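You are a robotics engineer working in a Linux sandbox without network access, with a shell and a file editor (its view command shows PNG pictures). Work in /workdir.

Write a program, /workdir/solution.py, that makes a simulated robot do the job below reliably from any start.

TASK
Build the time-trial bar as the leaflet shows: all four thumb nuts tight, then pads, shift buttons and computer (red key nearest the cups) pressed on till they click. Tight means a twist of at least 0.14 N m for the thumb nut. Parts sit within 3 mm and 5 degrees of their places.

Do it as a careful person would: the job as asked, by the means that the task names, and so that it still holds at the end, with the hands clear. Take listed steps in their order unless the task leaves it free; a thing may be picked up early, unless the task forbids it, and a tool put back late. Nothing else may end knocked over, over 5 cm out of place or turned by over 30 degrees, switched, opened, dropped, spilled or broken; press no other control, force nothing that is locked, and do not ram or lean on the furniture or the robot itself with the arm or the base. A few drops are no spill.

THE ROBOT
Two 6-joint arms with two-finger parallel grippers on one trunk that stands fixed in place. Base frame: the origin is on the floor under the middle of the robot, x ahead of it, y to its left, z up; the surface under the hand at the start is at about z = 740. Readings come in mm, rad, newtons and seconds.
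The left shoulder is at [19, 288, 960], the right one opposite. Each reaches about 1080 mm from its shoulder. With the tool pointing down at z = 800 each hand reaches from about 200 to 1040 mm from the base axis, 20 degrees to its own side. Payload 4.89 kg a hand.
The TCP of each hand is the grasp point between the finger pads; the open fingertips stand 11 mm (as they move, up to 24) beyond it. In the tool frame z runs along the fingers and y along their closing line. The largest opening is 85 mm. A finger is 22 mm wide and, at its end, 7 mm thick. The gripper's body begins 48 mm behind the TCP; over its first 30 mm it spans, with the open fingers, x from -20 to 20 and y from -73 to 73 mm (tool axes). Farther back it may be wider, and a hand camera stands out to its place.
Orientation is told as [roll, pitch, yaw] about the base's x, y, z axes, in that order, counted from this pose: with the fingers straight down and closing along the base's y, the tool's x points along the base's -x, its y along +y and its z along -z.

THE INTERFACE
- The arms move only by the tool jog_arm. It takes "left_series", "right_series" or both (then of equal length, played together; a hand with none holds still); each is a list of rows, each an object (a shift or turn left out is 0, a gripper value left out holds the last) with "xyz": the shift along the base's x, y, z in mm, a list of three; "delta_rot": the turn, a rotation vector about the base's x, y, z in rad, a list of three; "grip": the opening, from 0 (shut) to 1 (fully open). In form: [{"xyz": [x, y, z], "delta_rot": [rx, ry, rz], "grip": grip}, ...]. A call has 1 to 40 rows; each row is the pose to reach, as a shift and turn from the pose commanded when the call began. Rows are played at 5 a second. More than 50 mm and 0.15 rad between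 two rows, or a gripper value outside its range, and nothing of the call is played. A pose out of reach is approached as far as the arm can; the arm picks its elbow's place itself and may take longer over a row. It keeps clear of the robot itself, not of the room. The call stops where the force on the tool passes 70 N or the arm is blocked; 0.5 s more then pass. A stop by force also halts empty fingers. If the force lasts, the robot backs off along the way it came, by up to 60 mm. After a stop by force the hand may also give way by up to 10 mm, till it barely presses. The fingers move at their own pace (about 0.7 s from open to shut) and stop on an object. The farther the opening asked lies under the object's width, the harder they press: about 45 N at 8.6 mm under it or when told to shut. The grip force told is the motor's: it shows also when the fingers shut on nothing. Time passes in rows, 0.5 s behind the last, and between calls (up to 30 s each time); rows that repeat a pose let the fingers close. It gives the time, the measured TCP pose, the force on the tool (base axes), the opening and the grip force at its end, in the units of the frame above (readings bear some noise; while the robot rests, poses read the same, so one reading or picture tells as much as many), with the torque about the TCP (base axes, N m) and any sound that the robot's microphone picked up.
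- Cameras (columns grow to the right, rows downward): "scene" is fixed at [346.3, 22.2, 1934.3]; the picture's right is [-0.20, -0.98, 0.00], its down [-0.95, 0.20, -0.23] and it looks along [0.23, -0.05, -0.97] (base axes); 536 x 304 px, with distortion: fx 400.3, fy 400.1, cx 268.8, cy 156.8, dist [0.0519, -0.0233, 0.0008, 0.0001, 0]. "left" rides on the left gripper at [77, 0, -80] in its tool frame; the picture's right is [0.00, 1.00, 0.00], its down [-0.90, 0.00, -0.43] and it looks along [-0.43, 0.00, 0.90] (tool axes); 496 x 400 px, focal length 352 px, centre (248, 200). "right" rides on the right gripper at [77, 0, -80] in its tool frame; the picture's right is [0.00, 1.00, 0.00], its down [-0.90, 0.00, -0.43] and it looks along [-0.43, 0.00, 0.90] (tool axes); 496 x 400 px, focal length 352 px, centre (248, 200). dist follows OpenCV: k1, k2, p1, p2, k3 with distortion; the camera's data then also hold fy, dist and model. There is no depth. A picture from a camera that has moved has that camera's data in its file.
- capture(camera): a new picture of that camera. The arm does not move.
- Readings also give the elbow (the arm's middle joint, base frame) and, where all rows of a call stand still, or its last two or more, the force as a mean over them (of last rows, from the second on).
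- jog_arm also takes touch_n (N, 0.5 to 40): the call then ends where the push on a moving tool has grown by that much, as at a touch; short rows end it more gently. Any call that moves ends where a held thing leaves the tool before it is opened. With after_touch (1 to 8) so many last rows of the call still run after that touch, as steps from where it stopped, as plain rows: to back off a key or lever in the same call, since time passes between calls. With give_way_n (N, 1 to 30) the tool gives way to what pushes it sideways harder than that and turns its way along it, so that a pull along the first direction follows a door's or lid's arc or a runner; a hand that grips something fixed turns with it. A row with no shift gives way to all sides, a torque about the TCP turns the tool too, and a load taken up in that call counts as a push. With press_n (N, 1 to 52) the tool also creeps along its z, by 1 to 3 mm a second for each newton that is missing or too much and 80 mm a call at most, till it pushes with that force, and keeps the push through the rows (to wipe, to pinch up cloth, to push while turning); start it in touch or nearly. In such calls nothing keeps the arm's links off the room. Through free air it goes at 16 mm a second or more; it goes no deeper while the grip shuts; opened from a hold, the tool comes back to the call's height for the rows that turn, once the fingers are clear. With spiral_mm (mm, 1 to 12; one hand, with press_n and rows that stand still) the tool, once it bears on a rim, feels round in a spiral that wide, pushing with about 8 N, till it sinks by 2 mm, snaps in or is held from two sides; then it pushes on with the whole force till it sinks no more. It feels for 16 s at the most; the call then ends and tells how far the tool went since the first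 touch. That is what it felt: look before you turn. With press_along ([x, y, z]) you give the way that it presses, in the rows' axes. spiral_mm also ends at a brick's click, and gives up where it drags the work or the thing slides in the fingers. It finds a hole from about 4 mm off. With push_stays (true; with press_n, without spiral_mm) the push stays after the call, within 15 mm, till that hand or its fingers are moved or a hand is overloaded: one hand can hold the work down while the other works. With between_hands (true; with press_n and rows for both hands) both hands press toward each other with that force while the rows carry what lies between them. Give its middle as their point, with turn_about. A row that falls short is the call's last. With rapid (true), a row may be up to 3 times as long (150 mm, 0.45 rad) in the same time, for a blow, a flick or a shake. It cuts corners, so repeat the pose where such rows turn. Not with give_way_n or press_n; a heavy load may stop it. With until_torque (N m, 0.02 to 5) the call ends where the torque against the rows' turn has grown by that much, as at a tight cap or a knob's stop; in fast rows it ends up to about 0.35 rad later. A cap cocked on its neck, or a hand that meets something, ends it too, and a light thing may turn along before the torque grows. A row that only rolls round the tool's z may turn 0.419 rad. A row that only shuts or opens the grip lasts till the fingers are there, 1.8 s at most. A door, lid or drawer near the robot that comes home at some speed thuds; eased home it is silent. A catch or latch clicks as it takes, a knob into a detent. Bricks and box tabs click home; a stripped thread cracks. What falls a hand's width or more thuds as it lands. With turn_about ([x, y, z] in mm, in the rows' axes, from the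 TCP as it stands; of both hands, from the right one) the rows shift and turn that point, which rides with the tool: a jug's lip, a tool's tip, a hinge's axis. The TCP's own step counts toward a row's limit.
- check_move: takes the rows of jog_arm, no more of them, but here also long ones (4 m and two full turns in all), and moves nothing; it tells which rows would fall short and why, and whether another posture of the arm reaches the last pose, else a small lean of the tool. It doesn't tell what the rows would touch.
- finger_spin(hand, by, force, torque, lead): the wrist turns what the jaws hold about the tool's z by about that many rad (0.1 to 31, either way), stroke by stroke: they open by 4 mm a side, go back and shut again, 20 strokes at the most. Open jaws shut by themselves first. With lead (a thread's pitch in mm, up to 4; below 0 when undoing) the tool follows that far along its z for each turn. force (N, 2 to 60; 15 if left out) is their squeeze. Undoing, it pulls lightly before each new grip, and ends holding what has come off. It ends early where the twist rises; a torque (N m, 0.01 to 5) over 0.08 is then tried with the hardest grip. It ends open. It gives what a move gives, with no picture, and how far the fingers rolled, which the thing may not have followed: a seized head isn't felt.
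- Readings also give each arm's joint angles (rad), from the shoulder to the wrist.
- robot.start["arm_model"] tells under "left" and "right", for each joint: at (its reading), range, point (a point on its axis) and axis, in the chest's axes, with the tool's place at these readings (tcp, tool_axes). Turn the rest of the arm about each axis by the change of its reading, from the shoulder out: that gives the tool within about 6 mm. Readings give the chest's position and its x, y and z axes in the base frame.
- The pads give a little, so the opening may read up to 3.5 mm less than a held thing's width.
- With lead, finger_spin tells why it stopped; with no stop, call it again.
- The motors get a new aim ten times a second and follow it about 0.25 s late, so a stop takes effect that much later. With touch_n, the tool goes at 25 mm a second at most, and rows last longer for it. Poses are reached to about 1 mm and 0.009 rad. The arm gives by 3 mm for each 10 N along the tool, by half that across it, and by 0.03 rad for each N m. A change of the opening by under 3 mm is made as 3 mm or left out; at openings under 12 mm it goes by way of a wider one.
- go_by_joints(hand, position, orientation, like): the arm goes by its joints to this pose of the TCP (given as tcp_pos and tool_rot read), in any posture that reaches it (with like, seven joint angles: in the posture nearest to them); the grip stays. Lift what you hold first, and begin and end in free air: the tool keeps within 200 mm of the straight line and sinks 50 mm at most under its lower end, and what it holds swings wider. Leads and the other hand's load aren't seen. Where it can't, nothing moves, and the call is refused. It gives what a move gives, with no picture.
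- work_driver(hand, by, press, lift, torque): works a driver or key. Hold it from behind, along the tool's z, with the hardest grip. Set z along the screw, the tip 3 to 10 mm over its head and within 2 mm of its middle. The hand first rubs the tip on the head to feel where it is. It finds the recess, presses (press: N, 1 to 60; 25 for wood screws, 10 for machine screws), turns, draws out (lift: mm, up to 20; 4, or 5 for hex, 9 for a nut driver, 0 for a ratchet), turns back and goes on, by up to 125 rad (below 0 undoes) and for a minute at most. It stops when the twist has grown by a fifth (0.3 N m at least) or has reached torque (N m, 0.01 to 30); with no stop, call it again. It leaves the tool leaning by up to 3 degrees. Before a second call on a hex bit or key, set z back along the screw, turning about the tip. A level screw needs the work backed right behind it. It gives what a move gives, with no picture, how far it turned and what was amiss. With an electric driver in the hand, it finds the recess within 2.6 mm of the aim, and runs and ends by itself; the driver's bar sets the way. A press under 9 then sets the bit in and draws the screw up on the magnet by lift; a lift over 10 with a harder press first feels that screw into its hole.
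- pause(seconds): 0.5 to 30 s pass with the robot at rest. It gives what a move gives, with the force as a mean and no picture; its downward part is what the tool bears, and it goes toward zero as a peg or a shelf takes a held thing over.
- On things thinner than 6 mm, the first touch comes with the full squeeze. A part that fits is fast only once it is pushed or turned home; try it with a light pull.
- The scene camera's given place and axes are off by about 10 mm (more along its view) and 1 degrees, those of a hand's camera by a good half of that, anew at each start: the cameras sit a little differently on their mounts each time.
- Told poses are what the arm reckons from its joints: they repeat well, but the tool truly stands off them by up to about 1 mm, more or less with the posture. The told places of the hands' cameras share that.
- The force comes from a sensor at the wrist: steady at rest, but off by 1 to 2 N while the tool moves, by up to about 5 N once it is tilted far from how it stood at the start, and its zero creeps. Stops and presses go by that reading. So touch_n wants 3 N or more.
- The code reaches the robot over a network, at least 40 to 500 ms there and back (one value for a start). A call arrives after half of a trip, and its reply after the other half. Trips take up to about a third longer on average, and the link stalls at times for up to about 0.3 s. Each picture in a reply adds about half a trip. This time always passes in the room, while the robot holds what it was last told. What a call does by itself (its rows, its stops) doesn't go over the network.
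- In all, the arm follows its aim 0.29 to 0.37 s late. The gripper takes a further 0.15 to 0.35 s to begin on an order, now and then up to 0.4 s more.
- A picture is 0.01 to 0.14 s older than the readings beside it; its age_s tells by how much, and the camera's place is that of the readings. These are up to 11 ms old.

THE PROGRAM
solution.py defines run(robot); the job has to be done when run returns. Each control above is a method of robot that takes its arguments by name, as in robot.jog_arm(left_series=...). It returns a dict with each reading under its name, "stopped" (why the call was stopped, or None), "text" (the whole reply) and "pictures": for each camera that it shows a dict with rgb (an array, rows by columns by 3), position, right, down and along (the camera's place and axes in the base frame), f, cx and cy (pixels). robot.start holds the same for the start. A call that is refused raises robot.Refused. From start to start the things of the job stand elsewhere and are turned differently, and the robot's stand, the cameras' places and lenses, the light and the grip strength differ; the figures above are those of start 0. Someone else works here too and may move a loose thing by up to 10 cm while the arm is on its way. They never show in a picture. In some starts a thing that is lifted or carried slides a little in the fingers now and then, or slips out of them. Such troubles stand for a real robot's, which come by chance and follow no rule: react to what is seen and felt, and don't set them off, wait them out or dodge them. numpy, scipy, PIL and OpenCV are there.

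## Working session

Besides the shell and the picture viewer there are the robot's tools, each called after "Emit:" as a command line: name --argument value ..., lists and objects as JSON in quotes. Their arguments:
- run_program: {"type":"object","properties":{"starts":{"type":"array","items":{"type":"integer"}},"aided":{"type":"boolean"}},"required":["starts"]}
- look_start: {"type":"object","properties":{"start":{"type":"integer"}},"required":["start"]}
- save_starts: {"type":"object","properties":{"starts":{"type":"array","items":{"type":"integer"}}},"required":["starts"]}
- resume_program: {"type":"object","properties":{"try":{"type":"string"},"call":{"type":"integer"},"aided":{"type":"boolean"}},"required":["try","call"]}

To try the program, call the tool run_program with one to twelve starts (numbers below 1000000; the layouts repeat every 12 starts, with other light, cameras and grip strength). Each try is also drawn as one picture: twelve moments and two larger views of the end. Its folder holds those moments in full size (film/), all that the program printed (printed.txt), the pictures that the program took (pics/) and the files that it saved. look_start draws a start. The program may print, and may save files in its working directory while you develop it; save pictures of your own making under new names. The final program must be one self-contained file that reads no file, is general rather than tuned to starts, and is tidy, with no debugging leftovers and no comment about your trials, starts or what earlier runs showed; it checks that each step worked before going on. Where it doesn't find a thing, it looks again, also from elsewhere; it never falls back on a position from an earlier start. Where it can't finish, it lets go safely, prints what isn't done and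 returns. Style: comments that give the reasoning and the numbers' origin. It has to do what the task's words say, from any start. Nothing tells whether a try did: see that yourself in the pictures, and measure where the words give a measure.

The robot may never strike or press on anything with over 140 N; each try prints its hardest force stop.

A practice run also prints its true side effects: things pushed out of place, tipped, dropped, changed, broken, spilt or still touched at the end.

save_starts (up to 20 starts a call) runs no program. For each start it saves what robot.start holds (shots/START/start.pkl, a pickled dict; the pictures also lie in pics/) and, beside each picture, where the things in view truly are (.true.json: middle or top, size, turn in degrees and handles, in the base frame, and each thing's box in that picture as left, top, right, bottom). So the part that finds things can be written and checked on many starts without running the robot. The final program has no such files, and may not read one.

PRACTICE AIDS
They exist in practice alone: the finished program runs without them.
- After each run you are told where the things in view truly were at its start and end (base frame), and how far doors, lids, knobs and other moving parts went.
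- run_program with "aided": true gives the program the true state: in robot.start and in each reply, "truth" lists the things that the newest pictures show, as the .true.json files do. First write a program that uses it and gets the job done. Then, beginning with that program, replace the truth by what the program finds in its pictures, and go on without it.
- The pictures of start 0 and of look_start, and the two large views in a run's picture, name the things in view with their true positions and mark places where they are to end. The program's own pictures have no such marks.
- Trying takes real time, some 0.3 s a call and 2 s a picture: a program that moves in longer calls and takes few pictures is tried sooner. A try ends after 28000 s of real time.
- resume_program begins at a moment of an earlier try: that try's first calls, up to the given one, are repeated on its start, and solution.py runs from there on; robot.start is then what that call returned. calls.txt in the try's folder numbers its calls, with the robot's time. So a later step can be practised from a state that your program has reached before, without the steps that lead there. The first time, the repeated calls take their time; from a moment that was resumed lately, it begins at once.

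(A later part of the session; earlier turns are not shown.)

```bash
cd /workdir && echo ======77; awk '/STEP pad/{n++} n>=1' runs/034_start77/log.txt | grep -v -E "rss|detour|press|gripped" | cut -c1-170 | head -48; echo =====73;  awk '/STEP shift/{n++} n>=2' runs/034_start73/log.txt | grep -v -E "rss|detour|press|gripped" | cut -c1-150 | head -24; ls runs/034_start7[27]/k*confirm* | tail -12
```

```text
======77
[727 1949s] STEP pad [  0.  55. 134.]
[735 1963s]   inspect pad 0.92 [-0.37  0.33  1.23] [ 0.01 -0.12 -0.44]
[735 1963s]   take pad left hold[0.0, 0.0, 15.0] tilt 0.12 room 7.53 1
[746 1980s]   held 0.99 [ 0.77 -0.05  0.1 ] [0.37 0.13 0.82]
[746 1980s]   line up [-0.02 -0.11 18.66] [0.54 0.2  1.13] stand [ 0.27  0.05 -0.24] [ 0.02  0.13 -0.07]
[752 1987s]   held 0.97 [ 0.85 -0.37 -0.03] [0.53 0.   0.13]
[752 1987s]   line up [-0.29 -0.35 -0.29] [-0.05 -0.15 -0.81] stand [0.65 0.23 0.08] [ 0.02  0.14 -0.05]
[758 1993s]   held 0.95 [ 0.87 -0.21 -0.06] [ 0.56 -0.01  0.42]
[758 1993s]   line up [ 0.43  0.01 -0.11] [0.07 0.28 0.22] stand [ 0.53  0.2  -0.03] [-0.    0.16 -0.03]
[760 1995s]   held 0.95 [ 0.93 -0.13 -0.13] [ 0.51 -0.02  0.43]
[760 1995s]   line up [0.28 0.03 0.51] [-0.12  0.3  -0.  ] stand [ 0.5   0.11 -0.03] [ 0.02  0.13 -0.04]
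[761 1998s]   lowered 1.41 [-1.5 -0.3  1.3] 
[765 2006s]   let go [ 0.07 -0.09  0.12] [ 0.17 -0.28  0.03]
[772 2014s]   seated 0.95 [-1.93  0.37  2.62] [ 0.21  0.55 -0.17]
[772 2014s] STEP pad [  0. -55. 134.]
[780 2028s]   inspect pad 0.93 [-0.25  0.67  1.04] [0.01 0.06 0.25]
[780 2028s]   take pad right hold[0.0, 0.0, 15.0] tilt 0.07 room 7.53 1
[789 2044s] INJECT pad 8 14
[789 2044s]   TROUBLE injected drop [ 762.37 -155.59  938.97] [-179.89    0.11 -175.19] 65.90 [-0.5 -0.3 -0.9]
[790 2046s]   DROPPED pad [  12.19 -120.35  198.76] [ 179.93    0.09 -175.18]
[799 2058s]   fallen pad 0.73 [ 832.8  -361.35  786.52] [-96.01  86.64  34.55]
[805 2076s]   confirm pad 0.88 [ 809.96 -372.91  740.07] [-0.03 -0.04 40.11]
[808 2090s]   inspect pad 0.92 [-0.75 -0.09  0.89] [-0.02 -0.15  0.07]
[808 2090s]   take pad right hold[0.0, 0.0, 15.0] tilt 0.15 room 7.53 1
[819 2106s]   held 0.99 [ 0.54 -0.26  0.13] [-0.08 -0.67 -0.16]
[819 2106s]   line up [ 0.15 -0.19 18.74] [-0.16 -0.51 -0.16] stand [ 0.25 -0.08  0.05] [-0.04  0.13  0.05]
[825 2112s]   held 0.94 [ 0.7  -0.19  0.12] [-0.18 -0.53 -0.14]
[825 2112s]   line up [-0.21 -0.03 -0.14] [-0.27  0.03  0.07] stand [ 0.37 -0.06  0.15] [-0.03  0.14  0.05]
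[826 2114s]   lowered 13.66 [-0.9 -0.3  1.5] 
[827 2132s]   felt 13.16 [-2.4  2.6  8.1] None 
[830 2134s]   held 0.95 [ 0.77 -0.24  0.15] [-0.05 -0.95 -0.27]
[830 2134s]   line up [ 2.63 -0.86  2.66] [-0.33 -0.36 -0.27] stand [ 0.26 -0.01 -0.05] [-0.03  0.14  0.07]
[836 2141s]   held 0.96 [ 0.8  -0.08  0.1 ] [-0.1  -0.67 -0.07]
[836 2141s]   line up [-0.17 -0.06 -1.11] [0.05 0.31 0.29] stand [ 0.21 -0.02  0.14] [-0.03  0.15  0.07]
[837 2143s]   lowered 12.89 [-0.7 -0.3  0.9] 
[849 2161s]   held 0.59 [ 1.58 -1.91  0.02] [ 0.4  -0.01  0.2 ]
[849 2161s]   SLID 0.81 [ 1.28 -0.01 -8.15] [-0.32 -1.48 -0.23]
[849 2161s]   line up [-3.55 -0.52 11.01] [ 0.47 -0.52  0.63] stand [0.45 0.   0.12] [-0.03  0.14  0.06]
[849 2161s]   TROUBLE the pad has slid too far in the fingers [748.48 -91.38 927.41] [ 179.89   -1.12 -179.56] 54.10 [-0.5 -0.4 -1. ]
[856 2174s]   set down [602.94 -80.07 744.23] [-0.08  0.08  0.13]
[861 2179s]   inspect pad 0.89 [0.65 0.35 0.07] [ 0.   -0.01 -0.2 ]
[861 2179s]   take pad right hold[0.0, 0.0, 15.0] tilt 0.01 room 7.53 1
[872 2194s]   held 1.00 [0.43 0.02 0.14] [ 0.06 -0.21  0.14]
[872 2194s]   line up [-0.5  -0.22 19.41] [-0.   -0.06  0.28] stand [ 0.11 -0.06 -0.18] [-0.02  0.12  0.06]
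[878 2201s]   held 0.98 [0.27 0.01 0.32] [0.16 0.11 0.16]
[878 2201s]   line up [-0.31  0.18  0.17] [0.12 0.54 0.13] stand [0.48 0.1  0.02] [-0.03  0.16  0.06]
[879 2203s]   lowered 12.27 [-0.5 -0.3  0.2] 
[891 2222s]   held 0.57 [ 1.51 -2.17  0.01] [ 0.57 -0.31  0.33]
=====73
[1581 3285s] STEP shift button [172. -55. 197.]
[1581 3285s] set aside shift button [550.27 115.54 751.73] [  3.09  89.97 -62.38] 3 True
[1585 3298s]   inspect shift button 0.00 [ 0.22  2.68 -0.81] [ 5.21 -0.   -0.  ]
[1588 3302s]   inspect shift button 0.00 [ 0.14  2.7  -0.71] [ 4.44 -0.   -0.  ]
[1596 3311s]   fallen shift button 0.57 [757.22 187.08 746.53] [ 34.08 -26.96 -23.86]
[1602 3329s]   confirm NOT shift button 0.00 [750.94 183.12 754.65]
[1608 3356s]   fallen shift button 0.32 [759.36 204.34 753.69] [110.99  65.53  48.63]
[1675 3470s]   fallen shift button 0.54 [ 756.97 -597.34  761.61] [-179.98    0.   -150.25]
[1683 3510s]   confirm NOT shift button 0.43 [ 756.97 -597.34  750.61]
[1703 3554s]   fallen shift button 0.19 [755.92 167.   744.45] [-36.94  53.76  15.62]
[1703 3554s]   TROUBLE no shift button is to be found [733.65  74.42 936.14] [-179.77    0.25    0.32] 84.80 [ 0.9  0.1 -1.4]
[1705 3586s]   TROUBLE no shift button is to be found [733.55  74.52 980.34] [-179.77    0.23    0.21] 84.80 [ 1.3  0.5 -2.2]
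[1705 3586s]   TROUBLE no shift button is to be found [733.55  74.52 980.34] [-179.77    0.23    0.21] 84.80 [ 1.3  0.5 -2.2]
[1705 3586s]   TROUBLE no shift button is to be found [733.55  74.52 980.34] [-179.77    0.23    0.21] 84.80 [ 1.3  0.5 -2.2]
[1705 3586s]   TROUBLE no shift button is to be found [733.55  74.52 980.34] [-179.77    0.23    0.21] 84.80 [ 1.3  0.5 -2.2]
[1705 3586s]   TROUBLE no shift button is to be found [733.55  74.52 980.34] [-179.77    0.23    0.21] 84.80 [ 1.3  0.5 -2.2]
[1705 3586s]   TROUBLE no shift button is to be found [733.55  74.52 980.34] [-179.77    0.23    0.21] 84.80 [ 1.3  0.5 -2.2]
[1705 3586s]   TROUBLE no shift button is to be found [733.55  74.52 980.34] [-179.77    0.23    0.21] 84.80 [ 1.3  0.5 -2.2]
[1705 3586s]   TROUBLE no shift button is to be found [733.55  74.52 980.34] [-179.77    0.23    0.21] 84.80 [ 1.3  0.5 -2.2]
[1705 3586s]   TROUBLE no shift button is to be found [733.55  74.52 980.34] [-179.77    0.23    0.21] 84.80 [ 1.3  0.5 -2.2]
[1705 3586s]   TROUBLE no shift button is to be found [733.55  74.52 980.34] [-179.77    0.23    0.21] 84.80 [ 1.3  0.5 -2.2]
[1705 3586s]   TROUBLE no shift button is to be found [733.55  74.52 980.34] [-179.77    0.23    0.21] 84.80 [ 1.3  0.5 -2.2]
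[1705 3586s]   TROUBLE no shift button is to be found [733.55  74.52 980.34] [-179.77    0.23    0.21] 84.80 [ 1.3  0.5 -2.2]
[1705 3586s]   TROUBLE no shift button is to be found [733.55  74.52 980.34] [-179.77    0.23    0.21] 84.80 [ 1.3  0.5 -2.2]
runs/034_start72/k0545_confirm.jpg
runs/034_start72/k0626_confirm.jpg
runs/034_start72/k0654_confirm.jpg
runs/034_start72/k0768_confirm.jpg
runs/034_start72/k0878_confirm.jpg
runs/034_start77/k0101_confirm.jpg
runs/034_start77/k0106_confirm.jpg
runs/034_start77/k0223_confirm.jpg
runs/034_start77/k0373_confirm.jpg
runs/034_start77/k0446_confirm.jpg
runs/034_start77/k0571_confirm.jpg
runs/034_start77/k0805_confirm.jpg
```

```bash
cd /workdir && ls && wc -l src/*.py && cat src/a_geom.py src/b_models.py
```

```text
__pycache__
ba.py
cal005.npy
cal005b.npy
cal12.pkl
dev.py
drops.py
dry.py
e1.py
e2.py
e3.py
e4.py
ed.py
exp.py
exp_cm.py
exp_drop.py
exp_inj.py
exp_t.py
fitdev.py
lg.sh
lib0.py
mont.py
ms.py
o1.txt
o2.txt
pics
rect.py
resume.txt
runs
shots
solution.py
src
src_bak_020
src_bak_025
src_bak_030
start0
survey_test.py
sv.py
t1.py
t10.py
t2.py
t20.py
t21.py
t22.py
t23.py
t24.py
t25.py
t26.py
t27.py
t28.py
t29.py
t3.py
t30.py
t31.py
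t32.py
t33.py
t34.py
t35.py
t36.py
t37.py
t38.py
t39.py
t4.py
t40.py
t41.py
t42.py
t43.py
t44.py
t45.py
t46.py
t47.py
t5.py
t50.py
t51.py
t52.py
t53.py
t54.py
t55.py
t56.py
t57.py
t6.py
t60.py
t61.py
t62.py
t63.py
t64.py
t65.py
t7.py
t8.py
t9.py
v
wrapper.py
   260 src/a_geom.py
   232 src/b_models.py
   236 src/c_vision.py
   198 src/d_arm.py
   181 src/e_find.py
   268 src/f_plan.py
   188 src/g_scene.py
   222 src/h_look.py
   568 src/i_build.py
  2353 total
import dataclasses
import functools
import itertools
from typing import NamedTuple

import cv2
import numpy as np
from scipy import ndimage
from scipy.spatial import ConvexHull
from scipy.spatial.transform import Rotation


# ---------------------------------------------------------------------------------------------
# Poses: 4 x 4 matrices, mm and rad
# ---------------------------------------------------------------------------------------------

def pose(at=(0, 0, 0), turn=(0, 0, 0)):
    """The pose with this origin and this rotation (a rotation vector or a matrix)."""
    m = np.eye(4)
    m[:3, :3] = turn if np.ndim(turn) == 2 else Rotation.from_rotvec(turn).as_matrix()
    m[:3, 3] = at
    return m


def flat(x, y, z, yaw=0.0):
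    return pose((x, y, z), (0, 0, yaw))


def inv(m):
    return pose(-m[:3, :3].T @ m[:3, 3], m[:3, :3].T)


def squared(m):
    """The pose with its axes made square again; rounding errors grow fast in repeated products."""
    return pose(m[:3, 3], Rotation.from_matrix(m[:3, :3]).as_matrix())


def apply(m, points):
    return np.asarray(points, float) @ m[:3, :3].T + m[:3, 3]


def shifted(m, by):
    return pose(m[:3, 3] + by, m[:3, :3])


def turned_about(m, point, turn):
    return pose(point, turn) @ shifted(m, -point)


def at_height(m, z):
    return pose((*m[:2, 3], z), m[:3, :3])


def turn_between(a, b):
    """The rotation vector, in the parent's axes, that takes pose a's axes to b's."""
    return Rotation.from_matrix(b[:3, :3] @ a[:3, :3].T).as_rotvec()


def gap_between(a, b):
    """Distance and angle between two poses."""
    return norm(b[:3, 3] - a[:3, 3]), norm(turn_between(a, b))


def close(a, b, mm, rad):
    distance, angle = gap_between(a, b)
    return distance < mm and angle < rad


def blend(a, b, s):
    return pose(a[:3, 3] + s * (b[:3, 3] - a[:3, 3]),
                Rotation.from_rotvec(s * turn_between(a, b)).as_matrix() @ a[:3, :3])


def steps(a, b, mm, rad):
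    """Poses from just after a to b, at most so far apart."""
    distance, angle = gap_between(a, b)
    n = int(max(distance / mm, angle / rad)) + 1
    return [blend(a, b, (k + 1) / n) for k in range(n)]


def yaw_of(m):
    return np.arctan2(m[1, 0], m[0, 0])


def tilt_of(m):
    return np.arccos(np.clip(m[2, 2], -1, 1))


def wrap(angle):
    return (angle + np.pi) % (2 * np.pi) - np.pi


def norm(v):
    return np.linalg.norm(v, axis=-1)


def unit(v):
    v = np.asarray(v, float)
    return v / np.maximum(norm(v), 1e-9)[..., None]


def grid(*axes):
    return np.array(list(itertools.product(*axes)), float)


def within(columns, low, high):
    """Indices of the points, given as rows of x, y and z, that lie in a box."""
    x, y, z = columns
    return np.flatnonzero((x > low[0]) & (x < high[0]) & (y > low[1]) & (y < high[1]) & (z > low[2]) & (z < high[2]))


# ---------------------------------------------------------------------------------------------
# Shapes: unions of convex solids. One description serves for seeing and for keeping clear.
# ---------------------------------------------------------------------------------------------

def circle(radius, x=0.0, y=0.0, n=24):
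    a = (np.arange(n) + 0.5) * 2 * np.pi / n
    return np.c_[x + radius * np.cos(a), y + radius * np.sin(a)]


def rounded(length, width, radius, x=0.0, y=0.0):
    """Outline of a rectangle with round corners; a stadium where the radius is half the width."""
    ring = circle(radius)
    return ring + np.sign(ring) * [length / 2 - radius, width / 2 - radius] + [x, y]


def level(outline, z):
    return np.c_[outline, np.full(len(outline), z)]


def prism(outline, z0, z1):
    return np.r_[level(outline, z0), level(outline, z1)]


def box(xs, ys, zs):
    return grid(xs, ys, zs)


def tube(a, b, radius):
    """A round bar between two points of one x-z plane."""
    along = unit(np.subtract(b, a))
    ring = circle(radius) @ np.array([[0, 1, 0], np.cross(along, [0, 1, 0])])
    return np.r_[ring + a, ring + b]


class Solid:
    """The convex hull of some points."""

    def __init__(self, points):
        self.hull = ConvexHull(points)
        self.corners = self.hull.points[self.hull.vertices]
        self.planes = np.unique(self.hull.equations.round(5), axis=0)
        self.low, self.high = self.corners.min(0), self.corners.max(0)

    def edges(self):
        """Each edge's ends and the normals of the two faces that meet there."""
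        hull = self.hull
        for i, (triangle, neighbours) in enumerate(zip(hull.simplices, hull.neighbors)):
            for k, j in enumerate(neighbours):
                if j > i and hull.equations[i, :3] @ hull.equations[j, :3] < 0.9999:
                    yield *hull.points[np.delete(triangle, k)], hull.equations[i, :3], hull.equations[j, :3]

    def distance(self, points):
        """Distance from the solid: negative inside, and never overstated."""
        return (self.planes[:, :3] @ points.T + self.planes[:, 3:]).max(0)

    def hides(self, points, eye, grow):
        """Whether the solid, grown by so many mm, lies between each point and the eye."""
        start = points @ self.planes[:, :3].T + self.planes[:, 3] - grow
        end = self.planes[:, :3] @ eye + self.planes[:, 3] - grow
        with np.errstate(divide="ignore", invalid="ignore"):
            cut = start / (start - end)
        enter = np.where(start > 0, np.where(end > 0, np.inf, cut), 0).max(1)
        return enter < np.where(end > 0, cut, 1).min(1)


class Body:
    """A union of solids."""

    def __init__(self, solids):
        self.solids = [Solid(s) for s in solids]
        self.corners = np.vstack([s.corners for s in self.solids])
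        self.bounds = grid(*zip(self.corners.min(0), self.corners.max(0)))

    def inside(self):
        """Some points spread through the body."""
        points = np.random.default_rng(0).uniform(self.bounds[0], self.bounds[-1], (5000, 3))
        return points[self.distance(points, 1.0) < -1][:40]

    def skin(self, spacing):
        """Points all over the surface, about this far apart."""
        points = [self.corners]
        for triangle in np.vstack([s.hull.points[s.hull.simplices] for s in self.solids]):
            n = int(norm(triangle - np.roll(triangle, 1, 0)).max() / spacing) + 1
            i, j = np.tril_indices(n + 1)
            points.append(np.c_[n - i, i - j, j] / n @ triangle)
        points = np.vstack(points)
        first = np.unique(np.round(points / spacing), axis=0, return_index=True)[1]
        return points[first]

    def distance(self, points, up_to):
        found, columns = np.full(len(points), float(up_to)), points.T.copy()
        for s in self.solids:
            near = within(columns, s.low - up_to, s.high + up_to)
            if len(near):
                found[near] = np.minimum(found[near], s.distance(points[near]))
        return found

    def hides(self, points, eye, grow):
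        hidden = np.zeros(len(points), bool)
        rays = unit(points - eye)
        for s in self.solids:
            to_middle = (s.low + s.high) / 2 - eye
            near = ~hidden & (norm(np.cross(rays, to_middle)) < norm(s.high - s.low) / 2 + 2 * abs(grow))
            if near.any():
                hidden[near] = s.hides(points[near], eye, grow)
        return hidden


class Shape(Body):
    """A body with points along its edges and marks: closed lines on level faces, such as holes."""

    def __init__(self, colour, solids, marks=(), spacing=3.0, face=None, back=None, tolerance=0.6):
        super().__init__(solids)
        self.colour = colour
        self.face = face or (colour, self.inside)       # a colour and its points that tell it when upright,
        self.back = back or (colour, self.inside)       # and when not
        self.tolerance = tolerance                      # mm that its true edges may lie off
        up = np.array([0.0, 0, 1])
        lines = [(*edge, edge[2] @ edge[3] < 0.87, False) for s in self.solids for edge in s.edges()]
        for mark in marks:
            facing = up if mark[0, 2] > 0 else -up
            lines += [(a, b, facing, facing, True, True) for a, b in zip(mark, np.roll(mark, 1, 0))]
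        rows = []
        for a, b, one, other, sharp, is_mark in lines:
            length = norm(b - a)
            n = max(1, round(length / spacing))
            rows += [[*(a + (b - a) * (k + 0.5) / n), *(b - a) / length, *one, *other, sharp, is_mark, length / n]
                     for k in range(n)]
        rows = np.array(rows)
        # An edge whose outside lies in or against a neighbouring solid is no edge of the whole.
        outside = rows[:, :3] + 0.6 * unit(rows[:, 6:9] + rows[:, 9:12])
        joined = self.distance(outside, 1.0) < 0.05
        for face in (rows[:, 6:9], rows[:, 9:12]):
            joined |= self.distance(rows[:, :3] + 0.3 * face, 1.0) < 0.05
        rows = rows[~joined | (rows[:, 13] > 0)]
        self.points, self.tangents, self.faces = rows[:, :3], rows[:, 3:6], (rows[:, 6:9], rows[:, 9:12])
        self.sharp, self.is_mark, self.lengths = rows[:, 12] > 0, rows[:, 13] > 0, rows[:, 14]

    def paint(self, where):
        """The colour to look for when it lies so, and the points at which to look."""
        return self.face if where[2, 2] > 0.5 else self.back

    def edges_seen(self, eye):
        """Indices of the edge points that show from this eye, and which of them are outline."""
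        front = [np.einsum("ij,ij->i", eye - self.points, face) > 0 for face in self.faces]
        index = np.flatnonzero((front[0] != front[1]) | (self.sharp & front[0]))
        index = index[~self.hides(self.points[index], eye, -0.15)]
        return index, (front[0] != front[1])[index]


# ---------------------------------------------------------------------------------------------
# The kit. Sizes in mm, measured on the parts. Each part's origin is the middle of its underside
# (between its holes, if it has any); x points forward as the part sits on the bar.
# ---------------------------------------------------------------------------------------------

TABLE_Z = 740.0
STUD_X, STUD_Y, STUD_TOP = 22.0, 55.0, 144.0    # four M6 studs
LEAFLET_WIDTH = 420.0
PUCK_X, SOCKET_X = 92.0, 172.0                  # the computer's mount; an extension's open tip


def holes(z, ys=(0,)):
    return [level(circle(3.3, x, y, 16), z) for x in (-STUD_X, STUD_X) for y in ys]


def stand_shape():
    wing = [(-27, 66), (-13.5, 75.5), (13.5, 75.5), (24.3, 66), (13.5, 56.7), (-13.5, 56.7)]
    solids = [box((-49.7, 49.7), (-69.7, 69.7), (0, 10)), prism(circle(14.2), 10, 43), prism(circle(20), 43, 74.5),
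              [(x, y, z) for x, z in wing for y in (-186, 186)]]
    for side in (-1, 1):
        y = 186 * side
        solids += [prism(rounded(84, 28, 14, 0, STUD_Y * side), 60.3, 80),
                   tube((-30, y, 66), (105, y, 66), 12), tube((105, y, 66), (135, y, 80), 12)]
        for end in (-1, 1):
            solids += [prism(circle(3, STUD_X * end, STUD_Y * side, 16), 80, STUD_TOP),
                       prism(circle(9, 38 * end, 58 * side), 10, 11.5)]
    return Shape("black", solids, spacing=4.0)


def riser_shape(colour, height):
    return Shape(colour, [prism(rounded(84, 28, 14), 0, height)], holes(height) + holes(0))


def bridge_shape():
    solids = [prism(rounded(84, 28, 14, 0, y), 0, 8) for y in (-STUD_Y, STUD_Y)]
    solids += [box((-12.7, 12.7), (-STUD_Y, STUD_Y), (0, 8)), box((0, PUCK_X), (-11.8, 11.8), (0, 8)),
               prism(circle(16, PUCK_X), 0, 8), prism(circle(11, PUCK_X), 8, 12)]
    # Only the black mount tells which side is up.
    marks = holes(8, (-STUD_Y, STUD_Y)) + holes(0, (-STUD_Y, STUD_Y)) + [level(circle(11, PUCK_X), 12)]
    return Shape("blue", solids, marks, back=("blue", level(circle(6, PUCK_X, n=8), 0)))


def extension_shape():
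    solids = [prism(rounded(122, 28, 14, 1), 0, 12), tube((50, 0, 11.5), (128, 0, 11.5), 10.7),
              tube((128, 0, 11.5), (168, 0, 39.3), 10.7), prism(circle(11.5, SOCKET_X), 47, 88)]
    return Shape("black", solids, holes(12) + holes(0) + [level(circle(8.6, SOCKET_X), 88)])


def cup_shape():
    # Pairs of outer and inner (y, z) along the half profile: foot, knee and rim of the wall.
    profile = [[(29.5, 0), (29, 4)], [(39, 7.5), (36.4, 9.6)], [(42, 19.2), (38.9, 19.8)]]
    strips = [[(side * y, z) for side in (-1, 1) for y, z in profile[0]]]
    strips += [[(side * y, z) for y, z in a + b] for side in (-1, 1) for a, b in zip(profile, profile[1:])]
    return Shape("white", [[(x, y, z) for x in (-45, 45) for y, z in strip] for strip in strips], holes(4) + holes(0))


def nut_shape():
    return Shape("yellow", [prism(circle(10), 0, 12)], [level(circle(3.5, n=16), z) for z in (0, 12)])


def pad_shape():
    # Its edges are rounded and hardly stand out from its shadow.
    return Shape("dark", [np.r_[prism(rounded(88, 54, 3), 1.5, 19), prism(rounded(85, 51, 3), 0, 20.5)]], tolerance=1.2)


def button_shape():
    head = np.r_[prism(circle(11.6), 9, 20), level(circle(9.7), 22)]
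    return Shape("orange", [prism(circle(7.5), 0, 9), head], [level(circle(6), 22.3)])


def computer_shape():
    def patch(x0, x1, y):
        return level(np.array([(x0, -y), (x1, -y), (x1, y), (x0, y)]), 18.2)
    # Only the red key, at the back, tells which way round it lies.
    return Shape("black", [prism(rounded(68, 46, 7.5), 0, 18)], [patch(-17, 29, 18), patch(-29, -22, 13)],
                 face=("red", grid((-26.5, -24.5), (-9, -4.5, 0, 4.5, 9), (18,))))


def leaflet_shape():
    """A board that leans back over a base sheet; the origin is the middle of its lower edge."""
    profile = [(0, 0), (0, 2), (152, 266), (155, 264), (200, 0)]
    return Shape("white", [[(x, y, z) for x, z in profile for y in (-LEAFLET_WIDTH / 2, LEAFLET_WIDTH / 2)]], spacing=12.0)


STAND, LEAFLET = stand_shape(), leaflet_shape()


SHUT = 1.2      # empty fingers read under this opening, and the thinnest wall that they take over it


class Hold(NamedTuple):
    """A place to pinch a part, in the part's frame."""
    centre: tuple
    axis: tuple             # the fingers close along it
    width: float
    bite: float             # how far the fingertips reach past the centre
    seats: bool = False     # whether the part can go onto its seat in this hold

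    def fits(self, gap):
        """The pads give, so the opening reads up to 3.5 mm under the width."""
        return max(self.width - 4, SHUT) < gap < self.width + 2.5


def across(xs, z, width, bite, y=0.0):
    """Holds across a part that runs along x, the best first."""
    return [Hold((x, y, z), (0, 1, 0), width, bite) for x in xs]


def around(x, z, width, bite):
    """Holds on a round part."""
    return [Hold((x, 0, z), (-np.sin(a), np.cos(a), 0), width, bite) for a in np.radians(range(0, 180, 30))]


def edgeways(thickness):
    """The hold on a flat part that has come to stand on its edge."""
    return [Hold((0, 0, thickness / 2), (0, 0, 1), thickness, 0)]


def seating(holds):
    return [hold._replace(seats=True) for hold in holds]


def cup_holds(xs):
    """A cup is as wide as the open hand, so it is taken by one wall, which leans out by 14.4 degrees."""
    return [Hold((x, side * 39.1, 15), unit((0, side, -0.257)), 3, 4) for x in xs for side in (1, -1)]


@dataclasses.dataclass(eq=False)
class Kind:
    """One sort of part. Seats and heights are in the stand's frame."""
    name: str
    shape: Shape
    symmetry: int               # in how many turns about its z it looks alike
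    seats: list
    holds: list
    fastening: str = "stack"
    entry: float = STUD_TOP     # the height of its underside where it meets studs, socket or rim
    proud: float = 3.0          # how far over its seat it may stop, once it is in, under a light push
    lean: float = 0.25          # rad that the fingers may lean as they seat it
    sides: tuple = ()           # the other sides that it may come to lie on when it is dropped

    def __post_init__(self):
        self.skin = self.shape.skin(5.0)
        self.radius = norm(self.shape.corners[:, :2]).max()
        self.hover = max(self.entry, STUD_TOP) + 22
        # It lies on the face of its hull that a plumb line from its middle meets.
        planes, middle = Solid(self.shape.corners).planes, np.r_[self.shape.inside.mean(0), 1]
        faces = [planes[np.argmax(planes[:, :3] @ side / -(planes @ middle)), :3] for side in self.sides]
        self.rests = [np.eye(4), *map(self.lying, faces)]

    def lying(self, down):
        """Its pose on the plane z = 0 with this direction of its own pointing down."""
        axis = np.cross(down, (0, 0, -1)) if norm(down[:2]) > 1e-3 else (0, 1, 0)
        turned = pose(turn=np.arccos(np.clip(-down[2], -1, 1)) * unit(axis))
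        return shifted(turned, (0, 0, -apply(turned, self.shape.corners)[:, 2].min()))

    def yaws(self, rest):
        """The turns about the vertical at which it looks different, in steps that move its far end by 5 mm."""
        symmetry = self.symmetry if abs(rest[2, 2]) > 0.9 else 1
        return np.arange(0, 2 * np.pi / symmetry, min(0.13, 5 / self.radius)) if symmetry < ROUND else [0]

    def alike(self, where):
        return [where @ flat(0, 0, 0, 2 * np.pi * k / self.symmetry) for k in range(self.symmetry)]


def pair(z, x=0.0):
    return [pose((x, STUD_Y, z)), pose((x, -STUD_Y, z))]


ROUND = 12              # the symmetry given to round parts
END, SIDE, TOP = np.eye(3)

# In the order of the leaflet's steps. Each seat lies on top of the part before.
KINDS = [
    Kind("red riser", riser_shape("red", 20), 2, pair(80),
         seating(across((0,), 10, 28, 6)) + across((-25, 25), 10, 28, 6) + edgeways(20), sides=[SIDE]),
    Kind("silver riser", riser_shape("silver", 10), 2, pair(100),
         seating(across((0,), 5, 28, 3)) + across((-25, 25), 5, 28, 3) + edgeways(10), sides=[SIDE]),
    Kind("bridge", bridge_shape(), 1, [pose((0, 0, 110))],
         seating(across((30, 45), 4, 23.6, 2.5)) + across((60,), 4, 23.6, 2.5) + around(PUCK_X, 4, 32, 2.5)[:1]
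         + [hold for y in (-STUD_Y, STUD_Y) for hold in across((28, -28), 4, 28, 2.5, y)], sides=[TOP]),
    Kind("extension", extension_shape(), 1, pair(118),
         seating(across((38,), 6, 28, 3.5)) + across((80, 112), 11.5, 21.4, 7) + across((5, -30), 6, 28, 3.5)
         + around(SOCKET_X, 70, 23, 10), proud=4, sides=[SIDE, -SIDE]),
    Kind("cup", cup_shape(), 2, pair(130), seating(cup_holds((0,))) + cup_holds((-28, 28))),
    # A nut drops 4.5 mm onto its stud before the thread takes, and is spun about the tool's axis.
    Kind("thumb nut", nut_shape(), ROUND, pair(134, -STUD_X) + pair(134, STUD_X),
         seating(around(0, 7, 20, 3.5)) + edgeways(12), "screw", proud=8, lean=0, sides=[END]),
    Kind("pad", pad_shape(), 2, pair(134),
         seating(across((0,), 15, 53.6, 4)) + across((-25, 25), 12, 53.6, 6) + edgeways(20.5),
         "click", entry=150, proud=13, sides=[SIDE, END]),
    # The extensions' tips may be out of reach for upright fingers.
    Kind("shift button", button_shape(), ROUND, pair(197, SOCKET_X),
         seating(around(0, 15, 23.2, 4)), "click", entry=206, proud=6, lean=0.65, sides=[END, TOP]),
    Kind("computer", computer_shape(), 1, [pose((PUCK_X, 0, 118))],
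         seating(across((0,), 11, 46, 5)) + across((-15, 15), 11, 46, 5) + edgeways(18),
         "click", entry=122, proud=5, sides=[SIDE, END, TOP])]


# ---------------------------------------------------------------------------------------------
# The hand, in the tool frame
# ---------------------------------------------------------------------------------------------

FULL_GAP = 85.0
DOWN = np.diag([-1.0, 1, -1])                   # the tool's axes at roll = pitch = yaw = 0
CAMERA_MOUNT = pose((76.9, 0, -80.3), unit([(0, 1, 0), (-0.9028, 0, -0.43), (-0.43, 0, 0.9028)]).T)


def tip_reach(gap):
    """How far the fingertips stand beyond the TCP: they swing on 57.5 mm links, from 11 to 24 mm."""
    return np.sqrt(57.5 ** 2 - (gap / 2 - 5.5) ** 2) - 33


def finger_solids(gap):
    """Pad, back and linkage of both fingers."""
    g, t, s = gap / 2, tip_reach(gap), gap / FULL_GAP
    pieces = [(11, [(g, t), (g + 7, t), (g, t - 38), (g + 7, t - 38)]),
              (8, [(g + 7, t - 5), (g + 11.5, t - 8), (g + 14, t - 38), (g + 7, t - 38)]),
              (19, [(g, t - 38), (g + 14, t - 38), (g + 28, t - 42), (g + 32, t - 50),
                    (65 + 8 * s, -58 - 22 * s), (58 + 8 * s, -70 - 22 * s), (8, -75), (8, -62)])]
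    return [[(x, side * y, z) for x in (-half, half) for y, z in outline]
            for side in (-1, 1) for half, outline in pieces]


BODY_SOLIDS = [
    # The palm, the round housing up to the wrist, the cable box and plug on its back, the camera.
    np.r_[box((-16, 16), (-18, 18), (-47,)), box((-16, 16), (-43, 43), (-80,)), box((-16, 16), (-38, 38), (-100,))],
    prism(circle(39, n=12), -300, -95),
    np.r_[box((-54, -30), (-15, 15), (-122, -84)), box((-47, -30), (-6, 6), (-175,))],
    [(x, y, z) for y in (-16, 16) for x, z in ((86, -78), (98, -103), (70, -115), (58, -92), (36, -125), (36, -112))]]
```

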